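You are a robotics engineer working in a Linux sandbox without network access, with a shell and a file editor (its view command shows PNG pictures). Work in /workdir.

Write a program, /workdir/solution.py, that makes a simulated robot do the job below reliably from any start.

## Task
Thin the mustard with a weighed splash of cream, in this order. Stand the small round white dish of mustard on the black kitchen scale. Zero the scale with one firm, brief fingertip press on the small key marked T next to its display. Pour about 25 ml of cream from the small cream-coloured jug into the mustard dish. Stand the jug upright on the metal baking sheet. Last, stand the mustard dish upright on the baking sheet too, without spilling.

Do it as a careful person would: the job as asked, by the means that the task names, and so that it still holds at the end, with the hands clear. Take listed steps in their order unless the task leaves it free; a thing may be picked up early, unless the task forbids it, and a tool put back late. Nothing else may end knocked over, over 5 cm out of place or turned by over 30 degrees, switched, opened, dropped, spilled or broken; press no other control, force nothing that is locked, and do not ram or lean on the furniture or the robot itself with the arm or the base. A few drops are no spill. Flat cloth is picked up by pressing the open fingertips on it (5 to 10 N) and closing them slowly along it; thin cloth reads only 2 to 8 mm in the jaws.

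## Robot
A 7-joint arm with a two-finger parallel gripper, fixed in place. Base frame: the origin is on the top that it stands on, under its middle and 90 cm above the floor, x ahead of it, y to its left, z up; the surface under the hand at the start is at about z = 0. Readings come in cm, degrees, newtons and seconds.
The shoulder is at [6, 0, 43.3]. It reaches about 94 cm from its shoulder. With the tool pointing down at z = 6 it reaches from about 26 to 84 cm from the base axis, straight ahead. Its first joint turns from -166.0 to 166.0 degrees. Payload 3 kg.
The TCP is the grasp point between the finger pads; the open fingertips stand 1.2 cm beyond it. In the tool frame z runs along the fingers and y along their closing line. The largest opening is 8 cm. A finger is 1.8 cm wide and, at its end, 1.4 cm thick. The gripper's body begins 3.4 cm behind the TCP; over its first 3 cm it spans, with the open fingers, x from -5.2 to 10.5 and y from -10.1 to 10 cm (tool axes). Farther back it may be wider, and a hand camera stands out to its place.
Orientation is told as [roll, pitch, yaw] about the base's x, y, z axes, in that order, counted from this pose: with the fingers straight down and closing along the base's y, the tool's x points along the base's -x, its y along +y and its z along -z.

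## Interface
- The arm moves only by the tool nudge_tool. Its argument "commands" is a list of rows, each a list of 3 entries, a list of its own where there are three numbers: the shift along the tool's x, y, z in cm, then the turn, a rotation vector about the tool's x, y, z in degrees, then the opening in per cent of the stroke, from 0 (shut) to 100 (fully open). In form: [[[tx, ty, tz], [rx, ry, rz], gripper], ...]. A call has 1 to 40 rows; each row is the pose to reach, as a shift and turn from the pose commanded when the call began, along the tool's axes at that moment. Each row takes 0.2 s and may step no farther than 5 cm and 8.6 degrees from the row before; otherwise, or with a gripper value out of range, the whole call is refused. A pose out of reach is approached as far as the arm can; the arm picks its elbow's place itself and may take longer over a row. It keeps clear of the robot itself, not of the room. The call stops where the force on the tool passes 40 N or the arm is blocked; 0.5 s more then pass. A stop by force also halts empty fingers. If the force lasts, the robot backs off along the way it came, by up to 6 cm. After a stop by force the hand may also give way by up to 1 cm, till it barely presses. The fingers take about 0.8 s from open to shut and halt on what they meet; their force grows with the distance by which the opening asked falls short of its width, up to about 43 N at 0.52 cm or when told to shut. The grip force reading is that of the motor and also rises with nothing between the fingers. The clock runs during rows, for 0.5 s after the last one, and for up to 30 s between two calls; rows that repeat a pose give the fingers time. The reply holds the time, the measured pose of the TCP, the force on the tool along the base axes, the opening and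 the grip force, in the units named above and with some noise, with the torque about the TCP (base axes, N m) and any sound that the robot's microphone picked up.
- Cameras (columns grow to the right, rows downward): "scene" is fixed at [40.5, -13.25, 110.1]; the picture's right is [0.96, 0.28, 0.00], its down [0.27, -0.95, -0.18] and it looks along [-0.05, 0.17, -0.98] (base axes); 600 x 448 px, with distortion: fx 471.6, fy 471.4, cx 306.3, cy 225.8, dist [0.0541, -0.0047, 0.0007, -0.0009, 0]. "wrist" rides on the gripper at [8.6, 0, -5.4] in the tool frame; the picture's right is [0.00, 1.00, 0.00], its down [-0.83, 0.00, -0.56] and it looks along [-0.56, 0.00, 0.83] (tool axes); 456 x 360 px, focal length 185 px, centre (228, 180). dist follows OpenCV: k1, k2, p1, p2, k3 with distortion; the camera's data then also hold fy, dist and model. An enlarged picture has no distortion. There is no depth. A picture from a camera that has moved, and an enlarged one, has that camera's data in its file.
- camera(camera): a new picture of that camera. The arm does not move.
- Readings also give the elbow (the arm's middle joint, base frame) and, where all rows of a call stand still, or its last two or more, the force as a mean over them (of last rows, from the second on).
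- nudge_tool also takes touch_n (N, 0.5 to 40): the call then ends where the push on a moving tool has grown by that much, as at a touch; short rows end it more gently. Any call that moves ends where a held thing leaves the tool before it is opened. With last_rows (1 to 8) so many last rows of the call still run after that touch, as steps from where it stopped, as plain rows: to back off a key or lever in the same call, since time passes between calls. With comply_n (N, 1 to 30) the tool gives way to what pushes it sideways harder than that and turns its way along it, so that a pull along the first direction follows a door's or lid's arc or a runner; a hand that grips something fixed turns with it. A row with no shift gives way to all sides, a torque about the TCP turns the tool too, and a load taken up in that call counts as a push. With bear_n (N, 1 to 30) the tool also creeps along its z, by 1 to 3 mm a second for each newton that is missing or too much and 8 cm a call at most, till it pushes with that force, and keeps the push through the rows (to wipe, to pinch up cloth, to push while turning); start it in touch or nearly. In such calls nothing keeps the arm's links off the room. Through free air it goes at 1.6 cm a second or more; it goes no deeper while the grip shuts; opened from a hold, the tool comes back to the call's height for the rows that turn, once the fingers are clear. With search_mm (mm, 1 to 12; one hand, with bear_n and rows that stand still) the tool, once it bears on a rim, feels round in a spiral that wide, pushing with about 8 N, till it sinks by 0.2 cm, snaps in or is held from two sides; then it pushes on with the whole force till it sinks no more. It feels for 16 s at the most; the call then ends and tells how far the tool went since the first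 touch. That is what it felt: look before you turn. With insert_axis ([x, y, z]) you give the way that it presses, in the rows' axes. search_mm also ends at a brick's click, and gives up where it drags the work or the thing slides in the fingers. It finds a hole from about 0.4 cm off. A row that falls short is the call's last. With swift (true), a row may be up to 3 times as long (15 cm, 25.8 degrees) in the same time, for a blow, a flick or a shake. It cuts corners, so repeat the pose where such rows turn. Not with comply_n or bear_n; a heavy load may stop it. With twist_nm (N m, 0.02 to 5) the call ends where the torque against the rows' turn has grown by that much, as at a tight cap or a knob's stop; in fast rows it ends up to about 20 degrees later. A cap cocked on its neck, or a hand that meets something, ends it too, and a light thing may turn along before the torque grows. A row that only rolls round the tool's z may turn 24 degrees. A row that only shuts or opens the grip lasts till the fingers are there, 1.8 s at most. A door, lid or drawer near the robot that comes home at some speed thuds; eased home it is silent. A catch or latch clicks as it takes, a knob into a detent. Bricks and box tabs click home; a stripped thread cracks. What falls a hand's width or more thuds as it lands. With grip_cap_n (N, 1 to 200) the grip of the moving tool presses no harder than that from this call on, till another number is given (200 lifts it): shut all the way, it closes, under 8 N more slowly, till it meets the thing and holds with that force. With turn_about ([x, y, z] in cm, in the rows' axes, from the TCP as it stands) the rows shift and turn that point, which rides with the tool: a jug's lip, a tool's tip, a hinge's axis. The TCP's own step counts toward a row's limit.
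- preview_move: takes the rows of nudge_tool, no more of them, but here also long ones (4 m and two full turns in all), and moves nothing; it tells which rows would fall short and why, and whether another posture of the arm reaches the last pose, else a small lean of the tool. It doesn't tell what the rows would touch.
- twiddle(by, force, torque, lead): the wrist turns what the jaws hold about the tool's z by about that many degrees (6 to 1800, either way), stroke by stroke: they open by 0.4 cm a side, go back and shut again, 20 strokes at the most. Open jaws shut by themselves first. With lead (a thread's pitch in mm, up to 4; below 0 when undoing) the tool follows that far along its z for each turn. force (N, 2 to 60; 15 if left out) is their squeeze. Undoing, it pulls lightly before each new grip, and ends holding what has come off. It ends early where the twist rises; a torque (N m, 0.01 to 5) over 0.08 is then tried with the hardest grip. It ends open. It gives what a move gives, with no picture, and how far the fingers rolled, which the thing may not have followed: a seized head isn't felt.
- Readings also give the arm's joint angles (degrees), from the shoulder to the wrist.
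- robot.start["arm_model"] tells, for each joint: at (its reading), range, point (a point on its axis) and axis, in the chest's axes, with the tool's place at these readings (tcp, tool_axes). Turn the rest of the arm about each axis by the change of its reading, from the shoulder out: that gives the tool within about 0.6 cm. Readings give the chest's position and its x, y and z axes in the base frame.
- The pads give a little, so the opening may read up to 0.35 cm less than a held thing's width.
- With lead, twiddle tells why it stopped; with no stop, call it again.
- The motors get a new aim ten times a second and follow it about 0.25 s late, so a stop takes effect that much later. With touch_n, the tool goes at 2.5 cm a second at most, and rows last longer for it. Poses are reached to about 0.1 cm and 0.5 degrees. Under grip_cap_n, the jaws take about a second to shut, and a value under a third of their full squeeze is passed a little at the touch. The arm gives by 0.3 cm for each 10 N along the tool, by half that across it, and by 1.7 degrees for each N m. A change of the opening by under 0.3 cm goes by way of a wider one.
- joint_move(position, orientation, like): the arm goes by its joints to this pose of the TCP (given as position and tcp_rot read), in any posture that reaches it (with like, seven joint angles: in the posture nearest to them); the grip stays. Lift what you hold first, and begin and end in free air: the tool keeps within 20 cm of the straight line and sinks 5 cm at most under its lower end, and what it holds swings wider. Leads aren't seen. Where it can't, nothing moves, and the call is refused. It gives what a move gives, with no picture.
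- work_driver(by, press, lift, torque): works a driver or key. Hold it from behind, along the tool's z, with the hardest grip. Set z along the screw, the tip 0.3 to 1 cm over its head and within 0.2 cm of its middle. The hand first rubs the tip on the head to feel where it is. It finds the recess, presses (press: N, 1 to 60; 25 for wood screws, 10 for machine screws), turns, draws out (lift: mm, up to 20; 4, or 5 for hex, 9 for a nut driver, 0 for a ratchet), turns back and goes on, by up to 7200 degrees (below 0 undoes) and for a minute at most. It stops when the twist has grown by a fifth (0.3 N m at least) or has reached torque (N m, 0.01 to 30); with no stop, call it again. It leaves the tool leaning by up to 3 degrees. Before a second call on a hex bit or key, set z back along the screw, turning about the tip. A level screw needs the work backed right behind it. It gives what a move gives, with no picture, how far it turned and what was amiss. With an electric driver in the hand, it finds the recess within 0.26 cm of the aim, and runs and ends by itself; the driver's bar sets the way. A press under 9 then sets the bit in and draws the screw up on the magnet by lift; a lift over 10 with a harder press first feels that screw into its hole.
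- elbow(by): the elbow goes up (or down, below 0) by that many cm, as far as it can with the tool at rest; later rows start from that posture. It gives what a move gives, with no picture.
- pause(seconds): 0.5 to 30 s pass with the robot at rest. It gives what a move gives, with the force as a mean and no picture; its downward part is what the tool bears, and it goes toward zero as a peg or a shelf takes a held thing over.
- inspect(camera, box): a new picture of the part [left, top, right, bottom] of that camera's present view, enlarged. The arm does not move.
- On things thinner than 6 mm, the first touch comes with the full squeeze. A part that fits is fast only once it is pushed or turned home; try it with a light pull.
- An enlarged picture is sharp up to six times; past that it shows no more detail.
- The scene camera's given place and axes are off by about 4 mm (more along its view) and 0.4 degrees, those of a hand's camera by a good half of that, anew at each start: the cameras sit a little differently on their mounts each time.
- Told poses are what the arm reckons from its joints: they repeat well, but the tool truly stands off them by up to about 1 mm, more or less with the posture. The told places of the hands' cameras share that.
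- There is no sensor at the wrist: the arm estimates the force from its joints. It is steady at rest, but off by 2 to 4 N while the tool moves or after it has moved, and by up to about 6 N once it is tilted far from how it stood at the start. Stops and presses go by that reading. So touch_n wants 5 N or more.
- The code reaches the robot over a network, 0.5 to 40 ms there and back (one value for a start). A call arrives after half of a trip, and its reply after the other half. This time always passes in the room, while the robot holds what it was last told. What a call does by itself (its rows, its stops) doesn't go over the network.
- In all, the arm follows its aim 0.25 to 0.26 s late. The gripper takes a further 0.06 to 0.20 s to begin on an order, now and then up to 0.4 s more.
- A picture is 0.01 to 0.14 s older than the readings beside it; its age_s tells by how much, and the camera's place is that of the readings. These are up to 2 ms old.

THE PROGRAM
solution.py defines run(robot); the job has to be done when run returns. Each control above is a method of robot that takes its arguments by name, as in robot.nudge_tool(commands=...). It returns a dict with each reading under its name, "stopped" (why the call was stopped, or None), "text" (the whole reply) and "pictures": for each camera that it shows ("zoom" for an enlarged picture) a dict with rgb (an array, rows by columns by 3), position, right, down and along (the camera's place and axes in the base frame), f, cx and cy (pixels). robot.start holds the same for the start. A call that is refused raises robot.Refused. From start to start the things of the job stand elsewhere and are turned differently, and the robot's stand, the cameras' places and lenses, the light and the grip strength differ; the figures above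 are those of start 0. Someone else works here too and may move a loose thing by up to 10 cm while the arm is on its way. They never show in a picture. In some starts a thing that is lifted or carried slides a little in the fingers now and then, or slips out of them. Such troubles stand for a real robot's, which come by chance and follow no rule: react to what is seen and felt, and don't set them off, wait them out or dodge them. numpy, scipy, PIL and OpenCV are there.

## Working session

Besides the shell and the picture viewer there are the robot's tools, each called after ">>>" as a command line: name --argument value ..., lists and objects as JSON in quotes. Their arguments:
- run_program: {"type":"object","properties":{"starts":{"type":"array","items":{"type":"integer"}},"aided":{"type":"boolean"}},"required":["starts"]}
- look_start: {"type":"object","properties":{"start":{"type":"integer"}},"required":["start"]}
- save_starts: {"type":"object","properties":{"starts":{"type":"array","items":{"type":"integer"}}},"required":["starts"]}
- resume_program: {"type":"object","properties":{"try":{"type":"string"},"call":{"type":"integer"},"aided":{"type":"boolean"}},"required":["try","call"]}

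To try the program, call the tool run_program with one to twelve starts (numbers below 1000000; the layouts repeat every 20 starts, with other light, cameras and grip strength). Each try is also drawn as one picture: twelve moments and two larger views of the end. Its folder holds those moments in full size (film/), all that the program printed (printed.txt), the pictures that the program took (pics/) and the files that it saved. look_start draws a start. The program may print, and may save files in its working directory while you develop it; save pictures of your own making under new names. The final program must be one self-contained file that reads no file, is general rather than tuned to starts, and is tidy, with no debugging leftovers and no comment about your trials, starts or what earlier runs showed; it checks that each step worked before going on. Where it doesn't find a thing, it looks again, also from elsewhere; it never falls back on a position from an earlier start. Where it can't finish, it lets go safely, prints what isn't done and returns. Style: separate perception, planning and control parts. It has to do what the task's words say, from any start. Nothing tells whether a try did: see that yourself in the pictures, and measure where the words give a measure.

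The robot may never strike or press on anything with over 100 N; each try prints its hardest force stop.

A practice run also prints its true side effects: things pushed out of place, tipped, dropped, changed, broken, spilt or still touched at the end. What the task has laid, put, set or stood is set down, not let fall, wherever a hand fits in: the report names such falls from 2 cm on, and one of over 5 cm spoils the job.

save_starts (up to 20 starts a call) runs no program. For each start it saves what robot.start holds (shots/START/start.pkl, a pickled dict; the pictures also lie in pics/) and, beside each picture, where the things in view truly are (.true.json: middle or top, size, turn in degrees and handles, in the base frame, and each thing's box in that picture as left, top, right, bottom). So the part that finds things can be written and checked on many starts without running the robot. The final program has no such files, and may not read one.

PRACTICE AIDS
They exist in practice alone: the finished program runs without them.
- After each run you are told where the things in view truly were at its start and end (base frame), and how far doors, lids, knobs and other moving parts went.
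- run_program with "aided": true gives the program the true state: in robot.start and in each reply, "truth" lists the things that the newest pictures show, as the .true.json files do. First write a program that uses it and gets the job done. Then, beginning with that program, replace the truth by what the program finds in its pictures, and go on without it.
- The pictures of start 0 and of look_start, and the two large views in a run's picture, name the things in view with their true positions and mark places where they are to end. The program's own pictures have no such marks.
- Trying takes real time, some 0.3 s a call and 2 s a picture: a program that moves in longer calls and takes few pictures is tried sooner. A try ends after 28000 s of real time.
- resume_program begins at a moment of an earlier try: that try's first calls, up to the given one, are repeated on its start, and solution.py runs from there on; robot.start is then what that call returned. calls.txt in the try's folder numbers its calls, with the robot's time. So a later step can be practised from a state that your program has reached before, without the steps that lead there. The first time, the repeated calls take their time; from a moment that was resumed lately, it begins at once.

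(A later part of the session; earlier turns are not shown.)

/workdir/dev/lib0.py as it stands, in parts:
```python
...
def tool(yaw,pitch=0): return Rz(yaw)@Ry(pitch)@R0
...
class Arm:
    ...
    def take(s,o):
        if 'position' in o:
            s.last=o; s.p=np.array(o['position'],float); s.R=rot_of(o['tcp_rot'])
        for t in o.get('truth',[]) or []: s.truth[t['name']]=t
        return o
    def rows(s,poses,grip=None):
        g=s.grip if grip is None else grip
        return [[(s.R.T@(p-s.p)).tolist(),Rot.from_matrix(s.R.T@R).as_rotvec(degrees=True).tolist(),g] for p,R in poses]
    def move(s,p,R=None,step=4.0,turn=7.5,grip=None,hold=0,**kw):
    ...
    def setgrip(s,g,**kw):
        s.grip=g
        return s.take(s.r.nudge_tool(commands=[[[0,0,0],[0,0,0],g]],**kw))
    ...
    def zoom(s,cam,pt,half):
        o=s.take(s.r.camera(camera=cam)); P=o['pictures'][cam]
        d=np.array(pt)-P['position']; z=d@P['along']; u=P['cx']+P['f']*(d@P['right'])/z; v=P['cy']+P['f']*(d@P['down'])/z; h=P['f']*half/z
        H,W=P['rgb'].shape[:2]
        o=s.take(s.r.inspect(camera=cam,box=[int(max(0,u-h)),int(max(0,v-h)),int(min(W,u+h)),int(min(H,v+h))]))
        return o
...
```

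View /tmp/m.png

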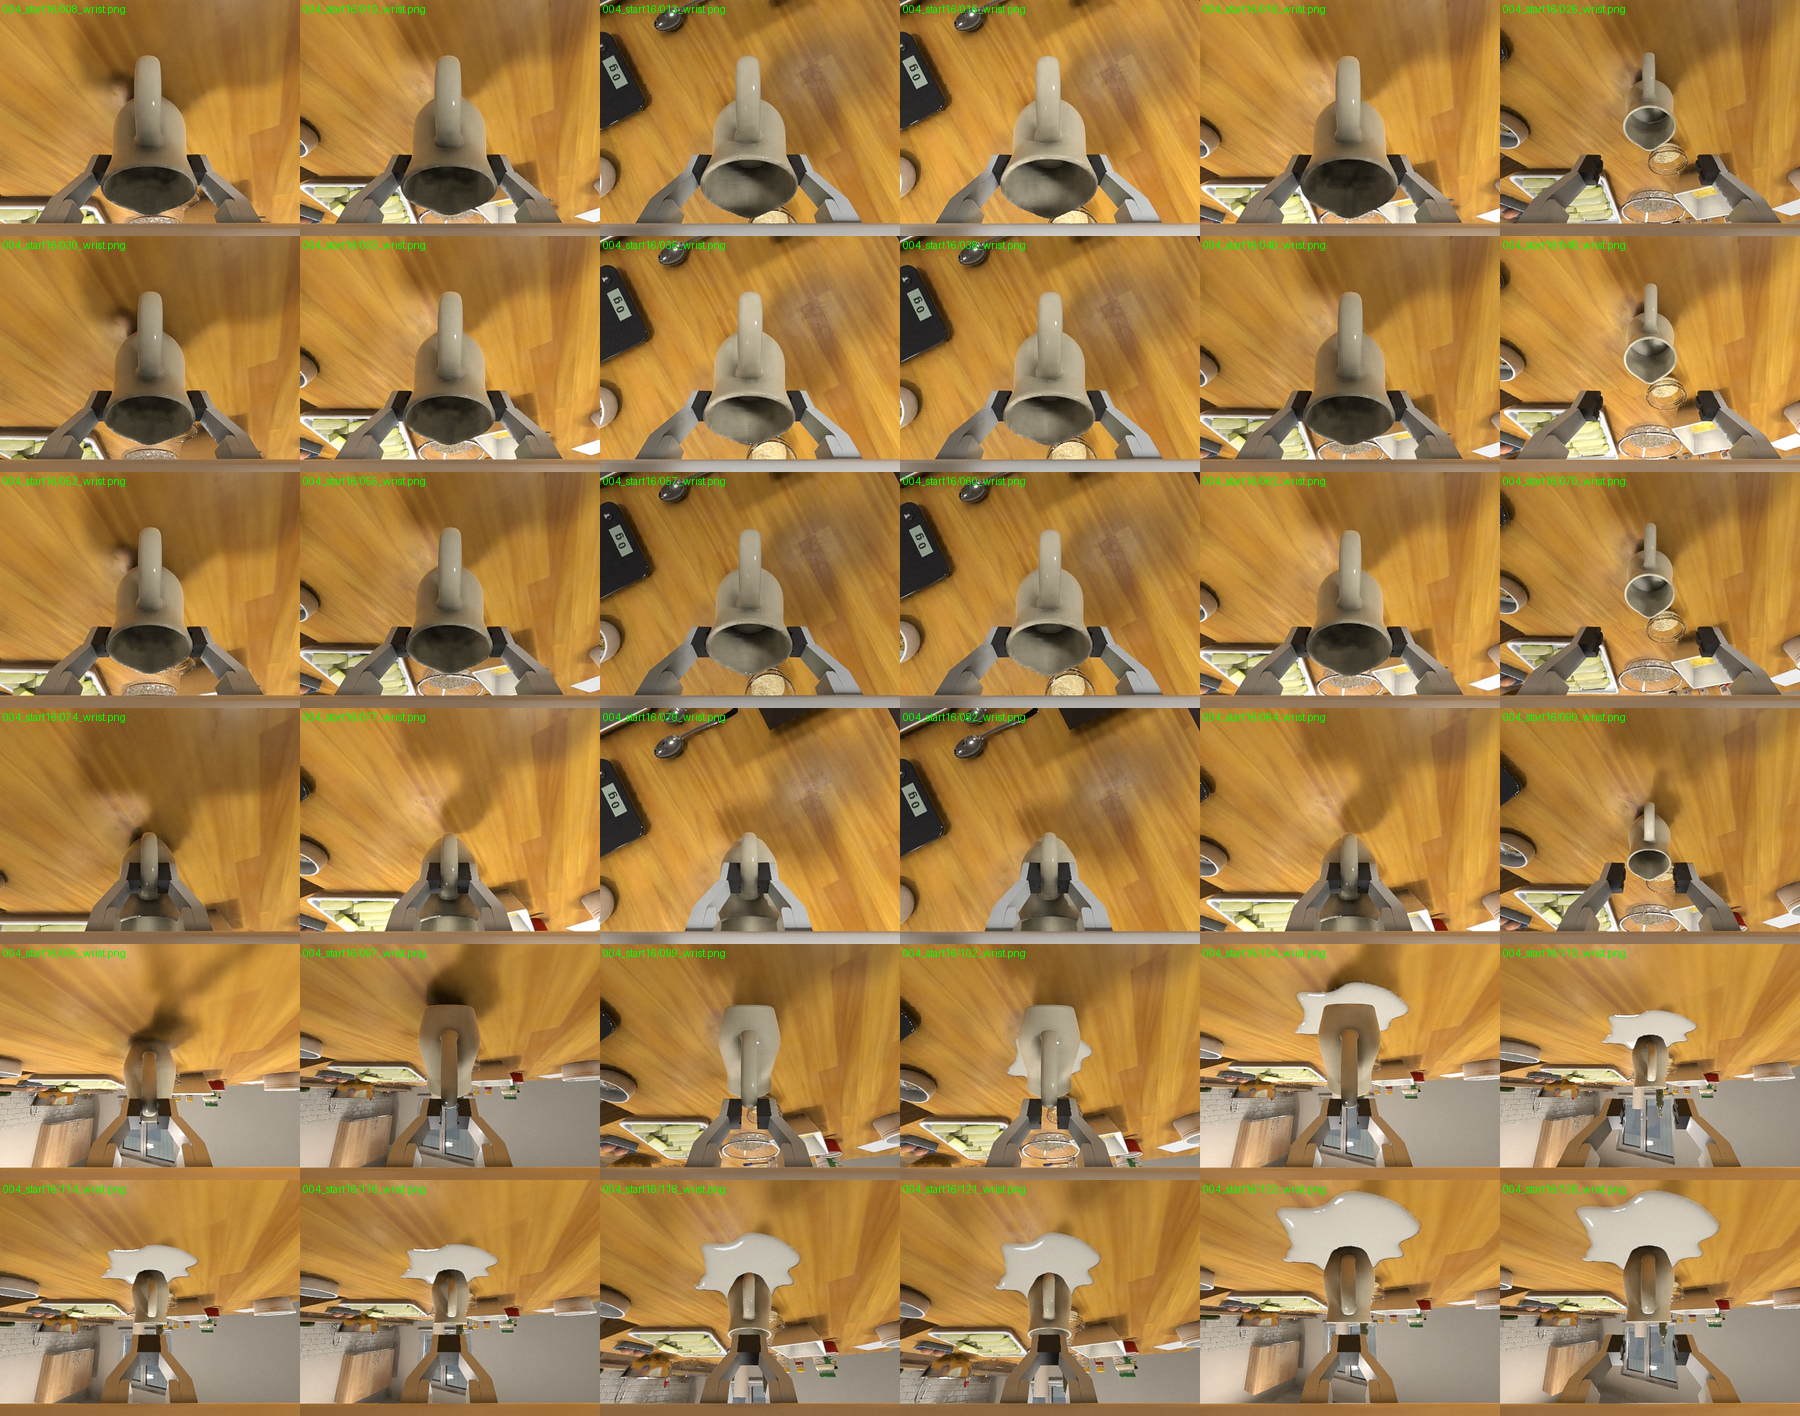

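```bash
cd /workdir; cat dev/lib0.py > solution.py; cat >> solution.py <<'E'
def uv(a): return np.array([np.cos(np.radians(a)),np.sin(np.radians(a)),0])
UP=np.array([0,0,1.])
def run(robot):
    a=Arm(robot); T=a.truth
    a.move([27,38,22],tool(60)); a.take(robot.camera(camera='wrist'))
    for name,r,z,opening in [('htop',5.3,8.6,50),('htop',4.8,8.6,50),('htop',4.4,8.6,50),('htop',5.8,8.5,50),('htop',4.8,8.2,50),('htop',4.8,9.0,50),('htop',5.3,8.2,50),('htop',5.3,9.0,50),('neck',0,8.8,100),('neck',0,9.0,100),('neck',0,9.2,100),('neck',0.3,9.0,100)]:
        J=T['milk jug']; hy=J['yaw']; jug=np.array(J['centre'])*[1,1,0]-2.0*uv(hy); yaw=hy-180
        R=tool(yaw,0); p=jug+r*uv(hy)+z*UP
        a.move(p+5*UP,R,grip=opening); a.move(p,R,step=2,hold=2); a.move(p,R,hold=1); a.setgrip(0,grip_cap_n=200)
        th=0 if name=='htop' else 45
        a.move(p+1.5*UP,R,step=1,hold=2)
        if th: a.move(p+3*UP,tool(yaw,th),turn=4,hold=2)
        out=[(a.last['grip_force'],T['milk jug']['tilt'])]; w=a.last['gripper_width']
        for cap in (35,29,24,20,16,13,10,8):
            if abs(T['milk jug']['tilt']-th)>4: break
            a.take(robot.nudge_tool(commands=[[[0,0,0],[0,0,0],0]]*4,grip_cap_n=cap)); out.append((a.last['grip_force'],T['milk jug']['tilt']))
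        print(name,r,z,'w',w,out,flush=True)
        a.setgrip(0,grip_cap_n=200)
        t=T['milk jug']['tilt']
        Rb=tool(yaw,th-t)
        a.move(p+2.5*UP,Rb,turn=4); a.move(p-1.5*UP,Rb,step=0.4,touch_n=6); a.setgrip(opening); a.move(a.p+5*UP,R,step=2); a.take(robot.camera(camera='wrist'))
        print('     ',T['milk jug'])
E
```

```text
(no output)
```

>>> run_program --starts '[16]' --aided true

```text
start 16: the program ran to its end; ended at 204 s after 144 calls; force stops 0; side effects: milk jug tipped; spilled 95 ml or g; something was spilt; picture: runs/005_start16/film.png
truly, at the start (base frame, cm): mustard dish middle [58.3, 32.7, 1.6], turned -96.0 degrees; kitchen scale pan top [54.8, 17.0, 1.8], turned -90.0 degrees; kitchen scale tare button middle [44.4, 11.5, 1.9], slid to -0.0 (shut 0.0, open 0.2); milk jug middle [26.9, 38.7, 5.0], turned -118.0 degrees; baking sheet top [48.5, -9.5, 0.4], turned 0.0 degrees; small glass bowl middle [31.4, 55.8, 2.3], turned -90.0 degrees; spoon middle [24.5, 11.5, 0.9], turned 6.0 degrees; kitchen scale middle [53.0, 17.0, 0.9], turned -90.0 degrees; teaspoon middle [22.5, 7.0, 0.7], turned -2.0 degrees
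truly, at the end (base frame, cm): mustard dish middle [58.3, 32.7, 1.6], turned -96.0 degrees; kitchen scale pan top [54.8, 17.0, 1.8], turned -90.0 degrees; kitchen scale tare button middle [44.4, 11.5, 1.9], slid to -0.0 (shut 0.0, open 0.2); milk jug middle [27.0, 27.0, 2.9], turned -172.0 degrees; baking sheet top [48.5, -9.5, 0.4], turned 0.0 degrees; spoon middle [24.5, 11.5, 0.9], turned 6.0 degrees; teaspoon middle [22.5, 7.0, 0.7], turned -2.0 degrees; kitchen scale middle [53.0, 17.0, 0.9], turned -90.0 degrees; small glass bowl middle [31.4, 55.8, 2.3], turned -90.0 degrees; whisk middle [25.0, -10.5, 2.7], turned -87.0 degrees; tongs middle [18.9, -11.2, 1.5], turned -92.0 degrees; baking sheet middle [48.5, -9.5, 0.9], turned 0.0 degrees; zucchini stick middle [61.9, 56.0, 1.9], turned -110.0 degrees
truly, parts that move: kitchen scale tare button slides from 0 (shut) to 2 (open) mm: -0 at the start, -0 to -0 on the way, -0 at the end
1.45 [(27.3, 19)]
STOP stopped in row 4: the force on the tool changed by as much as was asked; the commanded pose now lies on the row's line, as far along as the tool got
      {'name': 'milk jug', 'centre': [23.9, 30.4, 4.0], 'size': [11.5, 7.5, 10.0], 'yaw': -124.0, 'tilt': 48, 'foot_top_z': [-4.3, 12.2], 'handles': [[21.6, 26.3, 1.1]]}
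htop 4.4 8.6 w 0.0 [(19.3, 96)]
      {'name': 'milk jug', 'centre': [27.3, 27.4, 2.9], 'size': [11.5, 7.5, 10.0], 'yaw': -170.0, 'tilt': 96, 'foot_top_z': [-3.3, 9.1], 'handles': [[22.8, 25.3, 0.7]]}
htop 5.8 8.5 w 0.0 [(20.7, 96)]
      {'name': 'milk jug', 'centre': [27.3, 27.4, 2.9], 'size': [11.5, 7.5, 10.0], 'yaw': -170.0, 'tilt': 96, 'foot_top_z': [-3.3, 9.1], 'handles': [[22.8, 25.3, 0.7]]}
htop 4.8 8.2 w 0.0 [(20.6, 96)]
      {'name': 'milk jug', 'centre': [27.3, 27.4, 2.9], 'size': [11.5, 7.5, 10.0], 'yaw': -170.0, 'tilt': 96, 'foot_top_z': [-3.3, 9.1], 'handles': [[22.8, 25.3, 0.7]]}
htop 4.8 9.0 w 0.0 [(21.7, 96)]
      {'name': 'milk jug', 'centre': [27.3, 27.4, 2.9], 'size': [11.5, 7.5, 10.0], 'yaw': -170.0, 'tilt': 96, 'foot_top_z': [-3.3, 9.1], 'handles': [[22.8, 25.3, 0.7]]}
htop 5.3 8.2 w 0.0 [(20.8, 96)]
      {'name': 'milk jug', 'centre': [27.3, 27.4, 2.9], 'size': [11.5, 7.5, 10.0], 'yaw': -170.0, 'tilt': 96, 'foot_top_z': [-3.3, 9.1], 'handles': [[22.8, 25.3, 0.7]]}
htop 5.3 9.0 w 0.0 [(21.2, 96)]
      {'name': 'milk jug', 'centre': [27.3, 27.4, 2.9], 'size': [11.5, 7.5, 10.0], 'yaw': -170.0, 'tilt': 96, 'foot_top_z': [-3.3, 9.1], 'handles': [[22.8, 25.3, 0.7]]}
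neck 0 8.8 w 0.0 [(18.5, 96)]
STOP stopped in row 9: the force on the tool changed by as much as was asked; the commanded pose now lies on the row's line, as far along as the tool got
      {'name': 'milk jug', 'centre': [27.2, 27.3, 2.9], 'size': [11.5, 7.5, 10.0], 'yaw': -171.0, 'tilt': 96, 'foot_top_z': [-3.3, 9.1], 'handles': [[22.6, 25.2, 0.7]]}
neck 0 9.0 w 0.0 [(20.7, 96)]
      {'name': 'milk jug', 'centre': [27.1, 27.2, 2.9], 'size': [11.5, 7.5, 10.0], 'yaw': -171.0, 'tilt': 96, 'foot_top_z': [-3.3, 9.1], 'handles': [[22.5, 25.1, 0.7]]}
neck 0 9.2 w 0.0 [(21.1, 96)]
      {'name': 'milk jug', 'centre': [27.1, 27.2, 2.9], 'size': [11.5, 7.5, 10.0], 'yaw': -171.0, 'tilt': 96, 'foot_top_z': [-3.3, 9.1], 'handles': [[22.5, 25.1, 0.7]]}
neck 0.3 9.0 w 0.0 [(18.9, 96)]
      {'name': 'milk jug', 'centre': [27.0, 27.0, 2.9], 'size': [11.5, 7.5, 10.0], 'yaw': -172.0, 'tilt': 96, 'foot_top_z': [-3.3, 9.1], 'handles': [[22.4, 25.0, 0.7]]}
```

```bash
cd /workdir; D=$(ls -d runs/* | tail -1); cat $D/printed.txt | cut -c1-200 | grep -v STOP
```

```text
htop 5.3 8.6 w 1.25 [(27.1, 0), (27.4, 0), (26.9, 0), (27.0, 0), (16.6, 0), (17.2, 0), (13.8, 13)]
      {'name': 'milk jug', 'centre': [26.9, 38.7, 5.0], 'size': [11.5, 7.5, 10.0], 'yaw': -118.0, 'tilt': 0, 'foot_top_z': [0.0, 10.0], 'handles': [[24.4, 34.0, 6.4]]}
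htop 4.8 8.6 w 1.45 [(27.3, 19)]
      {'name': 'milk jug', 'centre': [23.9, 30.4, 4.0], 'size': [11.5, 7.5, 10.0], 'yaw': -124.0, 'tilt': 48, 'foot_top_z': [-4.3, 12.2], 'handles': [[21.6, 26.3, 1.1]]}
htop 4.4 8.6 w 0.0 [(19.3, 96)]
      {'name': 'milk jug', 'centre': [27.3, 27.4, 2.9], 'size': [11.5, 7.5, 10.0], 'yaw': -170.0, 'tilt': 96, 'foot_top_z': [-3.3, 9.1], 'handles': [[22.8, 25.3, 0.7]]}
htop 5.8 8.5 w 0.0 [(20.7, 96)]
      {'name': 'milk jug', 'centre': [27.3, 27.4, 2.9], 'size': [11.5, 7.5, 10.0], 'yaw': -170.0, 'tilt': 96, 'foot_top_z': [-3.3, 9.1], 'handles': [[22.8, 25.3, 0.7]]}
htop 4.8 8.2 w 0.0 [(20.6, 96)]
      {'name': 'milk jug', 'centre': [27.3, 27.4, 2.9], 'size': [11.5, 7.5, 10.0], 'yaw': -170.0, 'tilt': 96, 'foot_top_z': [-3.3, 9.1], 'handles': [[22.8, 25.3, 0.7]]}
htop 4.8 9.0 w 0.0 [(21.7, 96)]
      {'name': 'milk jug', 'centre': [27.3, 27.4, 2.9], 'size': [11.5, 7.5, 10.0], 'yaw': -170.0, 'tilt': 96, 'foot_top_z': [-3.3, 9.1], 'handles': [[22.8, 25.3, 0.7]]}
htop 5.3 8.2 w 0.0 [(20.8, 96)]
      {'name': 'milk jug', 'centre': [27.3, 27.4, 2.9], 'size': [11.5, 7.5, 10.0], 'yaw': -170.0, 'tilt': 96, 'foot_top_z': [-3.3, 9.1], 'handles': [[22.8, 25.3, 0.7]]}
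htop 5.3 9.0 w 0.0 [(21.2, 96)]
      {'name': 'milk jug', 'centre': [27.3, 27.4, 2.9], 'size': [11.5, 7.5, 10.0], 'yaw': -170.0, 'tilt': 96, 'foot_top_z': [-3.3, 9.1], 'handles': [[22.8, 25.3, 0.7]]}
neck 0 8.8 w 0.0 [(18.5, 96)]
      {'name': 'milk jug', 'centre': [27.2, 27.3, 2.9], 'size': [11.5, 7.5, 10.0], 'yaw': -171.0, 'tilt': 96, 'foot_top_z': [-3.3, 9.1], 'handles': [[22.6, 25.2, 0.7]]}
neck 0 9.0 w 0.0 [(20.7, 96)]
      {'name': 'milk jug', 'centre': [27.1, 27.2, 2.9], 'size': [11.5, 7.5, 10.0], 'yaw': -171.0, 'tilt': 96, 'foot_top_z': [-3.3, 9.1], 'handles': [[22.5, 25.1, 0.7]]}
neck 0 9.2 w 0.0 [(21.1, 96)]
      {'name': 'milk jug', 'centre': [27.1, 27.2, 2.9], 'size': [11.5, 7.5, 10.0], 'yaw': -171.0, 'tilt': 96, 'foot_top_z': [-3.3, 9.1], 'handles': [[22.5, 25.1, 0.7]]}
neck 0.3 9.0 w 0.0 [(18.9, 96)]
      {'name': 'milk jug', 'centre': [27.0, 27.0, 2.9], 'size': [11.5, 7.5, 10.0], 'yaw': -172.0, 'tilt': 96, 'foot_top_z': [-3.3, 9.1], 'handles': [[22.4, 25.0, 0.7]]}
```

```bash
cd /workdir; cat dev/lib0.py > solution.py; cat >> solution.py <<'E'
def uv(a): return np.array([np.cos(np.radians(a)),np.sin(np.radians(a)),0])
UP=np.array([0,0,1.])
def run(robot):
    a=Arm(robot); T=a.truth
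    a.move([27,38,22],tool(60)); a.take(robot.camera(camera='wrist'))
    for name,r,z,opening in [('htop',5.1,8.6,50),('htop',5.5,8.6,50),('htop',5.8,8.5,50),('htop',6.1,8.3,50),('htop',6.4,8.0,50),('htop',6.8,7.5,50),('htop',7.2,6.8,50),('htop',5.5,8.2,50),('htop',5.5,9.0,50),('htop',5.9,8.0,50),('neck',0,8.7,100),('neck',0,9.0,100),('neck',0,9.3,100),('neck',0.3,9.0,100),('neck',-0.3,9.0,100)]:
        J=T['milk jug']; hy=J['yaw']; jug=np.array(J['centre'])*[1,1,0]-2.0*uv(hy); yaw=hy-180
        if J['tilt']>3: print('tipped'); return
        R=tool(yaw,0); p=jug+r*uv(hy)+z*UP
        a.move(p+5*UP,R,grip=opening); a.move(p,R,step=2,hold=2); a.move(p,R,hold=1); a.setgrip(0,grip_cap_n=200)
        th=0 if name=='htop' else 48
        a.move(p+0.9*UP,R,step=0.5,hold=2)
        if th: a.move(p+3*UP,tool(yaw,th),turn=4,hold=2)
        out=[(a.last['grip_force'],T['milk jug']['tilt'])]; w=a.last['gripper_width']
        for cap in (24,20,17,14,12,10,8,6):
            if abs(T['milk jug']['tilt']-th)>3: break
            a.take(robot.nudge_tool(commands=[[[0,0,0],[0,0,0],0]]*4,grip_cap_n=cap)); out.append((a.last['grip_force'],T['milk jug']['tilt']))
        print(name,r,z,'w',w,out,flush=True)
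        Rb=R
        if th:
            a.setgrip(0,grip_cap_n=200); Rb=tool(yaw,th-T['milk jug']['tilt']); a.move(p+2*UP,Rb,turn=4)
        a.move(p-0.0*UP,Rb,step=0.3); a.setgrip(opening); a.move(a.p+5*UP,R,step=2)
E
```

```text
(no output)
```

>>> run_program --starts '[16]' --aided true

```text
start 16: the program ran to its end; ended at 231 s after 175 calls; force stops 0; side effects: none; picture: runs/006_start16/film.png
truly, at the start (base frame, cm): mustard dish middle [58.3, 32.7, 1.6], turned -96.0 degrees; kitchen scale pan top [54.8, 17.0, 1.8], turned -90.0 degrees; kitchen scale tare button middle [44.4, 11.5, 1.9], slid to -0.0 (shut 0.0, open 0.2); milk jug middle [26.9, 38.7, 5.0], turned -118.0 degrees; baking sheet top [48.5, -9.5, 0.4], turned 0.0 degrees; small glass bowl middle [31.4, 55.8, 2.3], turned -90.0 degrees; spoon middle [24.5, 11.5, 0.9], turned 6.0 degrees; kitchen scale middle [53.0, 17.0, 0.9], turned -90.0 degrees; teaspoon middle [22.5, 7.0, 0.7], turned -2.0 degrees
truly, at the end (base frame, cm): mustard dish middle [58.3, 32.7, 1.6], turned -96.0 degrees; kitchen scale pan top [54.8, 17.0, 1.8], turned -90.0 degrees; kitchen scale tare button middle [44.4, 11.5, 1.9], slid to -0.0 (shut 0.0, open 0.2); milk jug middle [27.4, 38.8, 5.0], turned -116.0 degrees; baking sheet top [48.5, -9.5, 0.4], turned 0.0 degrees; small glass bowl middle [31.4, 55.8, 2.3], turned -90.0 degrees; spoon middle [24.5, 11.5, 0.9], turned 6.0 degrees; teaspoon middle [22.5, 7.0, 0.7], turned -2.0 degrees; kitchen scale middle [53.0, 17.0, 0.9], turned -90.0 degrees; rectangular dish middle [27.2, 75.3, 3.4], turned -90.0 degrees; zucchini stick middle [61.9, 56.0, 1.9], turned -110.0 degrees; zucchini stick middle [63.4, 60.3, 2.1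], turned -106.0 degrees
truly, parts that move: kitchen scale tare button slides from 0 (shut) to 2 (open) mm: -0 at the start, -0 to -0 on the way, -0 at the end
htop 5.1 8.6 w 1.28 [(27.1, 7)]
htop 5.5 8.6 w 1.25 [(27.2, 0), (26.8, 1), (17.1, 2), (16.4, 4)]
htop 5.8 8.5 w 1.25 [(26.0, 0), (26.9, 0), (16.0, 0), (16.3, 1), (13.7, 7)]
htop 6.1 8.3 w 1.25 [(27.6, 0), (26.9, 0), (16.0, 1), (15.8, 1), (13.7, 8)]
htop 6.4 8.0 w 1.25 [(26.7, 1), (26.9, 1), (16.4, 3), (16.4, 6)]
htop 6.8 7.5 w 1.25 [(26.9, 1), (27.5, 1), (16.2, 6)]
htop 7.2 6.8 w 1.25 [(26.8, 1), (26.9, 1), (16.3, 6)]
htop 5.5 8.2 w 1.25 [(26.6, 0), (26.8, 0), (16.7, 8)]
htop 5.5 9.0 w 1.25 [(26.6, 1), (27.3, 1), (16.4, 1), (15.6, 2), (13.6, 7)]
htop 5.9 8.0 w 1.25 [(27.1, 1), (26.8, 1), (16.1, 2), (16.2, 2), (13.5, 6)]
neck 0 8.7 w 6.09 [(26.3, 48), (27.3, 48), (16.2, 21)]
neck 0 9.0 w 6.15 [(26.9, 47), (27.2, 47), (16.6, 10)]
neck 0 9.3 w 6.21 [(26.9, 47), (27.2, 47), (16.9, 8)]
neck 0.3 9.0 w 6.12 [(26.9, 48), (26.9, 48), (16.9, 8)]
neck -0.3 9.0 w 6.12 [(26.8, 46), (27.1, 46), (16.8, 1)]
```

```bash
cd /workdir; cat dev/lib0.py > solution.py; cat >> solution.py <<'E'
def uv(a): return np.array([np.cos(np.radians(a)),np.sin(np.radians(a)),0])
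def az(p): return np.degrees(np.arctan2(p[1],p[0]-6))
def unwrap(yaw,p): return (yaw-az(p)+135)%360-135+az(p)
UP=np.array([0,0,1.]); FL=np.array([1,1,0.])
def run(robot):
    a=Arm(robot); T=a.truth; st={'yaw':0.,'pitch':0.,'held':None}
    prev={}
    def log(tag):
        o=a.last; s=''
        for n in ('mustard dish','milk jug','baking sheet','kitchen scale pan'):
            if n in T:
                c=np.array(T[n].get('centre',T[n].get('top')))
                if n==st['held']: s+=' inhand %s tilt %s yawrel %.0f'%(np.round(a.R.T@(c-a.p),1),T[n]['tilt'],(T[n]['yaw']-st['yaw'])%360)
                elif n in prev and np.linalg.norm((c-prev[n])[:2])>0.5: s+=' MOVED %s %s -> %s'%(n,prev[n],c)
                prev[n]=c
        print('%5.1f'%o['time'],tag,np.round(a.p,1),'w',o['gripper_width'],'g',o['grip_force'],'q',np.round(o['joint angles']).astype(int).tolist(),s,(o['stopped'] or '')[:90],o.get('heard',''))
    def go(tag,p,yaw=None,pitch=0,v=20,w=35,off=np.zeros(3),grip=None,**kw):
        yaw=st['yaw'] if yaw is None else yaw
        if grip is not None: a.grip=grip
        p0=a.p+a.R@off; y0,t0=st['yaw'],st['pitch']
        n=int(np.ceil(1.5*max(np.linalg.norm(p-p0)/v,abs(yaw-y0)/w,abs(pitch-t0)/w,0.2)/0.2*1.1))
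        poses=[]
        for k in range(1,n+1):
            s=k/n; s=s*s*(3-2*s); R=tool(y0+(yaw-y0)*s,t0+(pitch-t0)*s); poses.append((p0+(p-p0)*s-R@off,R))
        poses.append(poses[-1])
        for i in range(0,len(poses),40):
            o=a.take(robot.nudge_tool(commands=a.rows(poses[i:i+40]),**kw)); st['yaw'],st['pitch']=yaw,pitch; log(tag)
        return o
    def look(c='wrist'): a.take(robot.camera(camera=c))
    def dishpos(): return np.array(T['mustard dish']['centre'])*FL
    def jugpos(): J=T['milk jug']; return np.array(J['centre'])*FL-2*uv(J['yaw']),J['yaw']
    go('up',np.array([40,15,42.]),20,30); look(); look('scene')
    pan=np.array(T['kitchen scale pan']['top']); ax=T['kitchen scale pan']['yaw']+90; key=np.array(T['kitchen scale tare button']['centre']); disp=pan-10.4*uv(ax)
    def pick_dish(z0,yaw,side):
        for k in range(3):
            d=dishpos(); go('dish above',d+side*4*uv(yaw+90)+(z0+12)*UP,yaw,grip=30); look()
            if np.linalg.norm(dishpos()-d)>0.4: continue
            go('dish down',d+side*4*uv(yaw+90)+(z0+2.9)*UP,v=10); 
            if np.linalg.norm(dishpos()-d)<0.4: break
            go('up',a.p+9*UP)
        a.setgrip(0); st['held']='mustard dish'; log('shut'); look()
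    def put(tag,p,off,opening):
        go(tag,p+0.6*UP,off=off,v=6); go(tag+' touch',p-0.5*UP,off=off,v=2,touch_n=6); a.setgrip(opening); log('open'); st['held']=None; go('up',a.p+10*UP,v=12); look()
    jug,hy=jugpos(); d=dishpos(); best=None
    for yaw in np.arange(-60,61,15)+az(d):
        for side in (1,-1):
            l=tool(yaw).T@(jug-d-side*4*uv(yaw+90)); c=min(np.hypot(max(0,abs(l[0]-2.65)-7.85),max(0,abs(l[1])-10)),10)-0.02*abs(yaw-az(d))
            if best is None or c>best[0]: best=(c,yaw,side)
    _,yaw,side=best; pick_dish(0,yaw,side); off=np.array([0,-side*4,2.9])
    go('lift',dishpos()+4*UP,off=off,v=6); go('carry',pan+2.2*UP,ax,off=off,v=12); look(); put('put',pan,off,30)
    go('key',key+8*UP,ax,grip=0); go('key',key+2.2*UP,v=10); z=a.p[2]
    a.take(robot.nudge_tool(commands=a.rows([(key*FL+UP*(z-0.3*k),tool(ax)) for k in range(1,7)]+[(key*FL+UP*(z-0.5),tool(ax)),(key*FL+UP*(z+1),tool(ax))]),touch_n=6,last_rows=2)); log('press')
    go('up',key+20*UP,grip=50)
    for k in range(3):
        jug,hy=jugpos(); p=jug+5.9*uv(hy); yaw=unwrap(hy-180,p); go('jug above',p+17*UP,yaw); look()
        if np.linalg.norm(jugpos()[0]-jug)>0.4: continue
        go('jug down',p+8.5*UP,v=10)
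        if np.linalg.norm(jugpos()[0]-jug)<0.4: break
        go('up',a.p+9*UP)
    a.setgrip(0); st['held']='milk jug'; log('shut'); look()
    base=np.array([-5.9,0,8.5]); lip=np.array([-9.7,0,-1.4])
    go('lift',jug+4*UP,off=base,v=6); look()
    dd=ax-55; d=dishpos()
    go('carry',d-13*uv(dd)+5*UP,dd,off=base,v=12,w=30); look()
    go('tilt',d-1.5*uv(dd)+11.5*UP,dd,35,off=lip,v=6,w=15)
    go('tilt',d-1.5*uv(dd)+9*UP,dd,52,off=lip,v=6,w=10); 
    for th in np.arange(54,69.1,1.5):
        go('pour %.1f'%th,d-1.5*uv(dd)+8.5*UP,dd,th,off=lip,v=6,w=10); a.take(robot.pause(seconds=1)); a.zoom('wrist',disp,4.5)
    look('scene')
    go('back',d-1.5*uv(dd)+11.5*UP,dd,35,off=lip,v=6,w=20); go('back',d-13*uv(dd)+5*UP,dd,0,off=base,v=6,w=20); look()
    S=T['baking sheet']; sc=np.array(S.get('top',S.get('centre')))*FL+0.4*UP; e=uv(S['yaw']); e=e if e@uv(ax)>0 else -e
    go('carry',pan*FL-12*uv(ax)+6*UP,dd,off=base,v=12)
    go('carry',sc-9*e+4*UP,ax,off=base,v=12); look(); put('put',sc-9*e,base,50)
    go('up',a.p+6*UP)
    pick_dish(1.8,ax,-1); off=np.array([0,4,2.9])
    go('lift',dishpos()+4*UP,off=off,v=6); go('carry',sc+10*e+3.6*UP,ax+60,off=off,v=12); look(); put('put',sc+10*e,off,30)
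E
```

```text
(no output)
```

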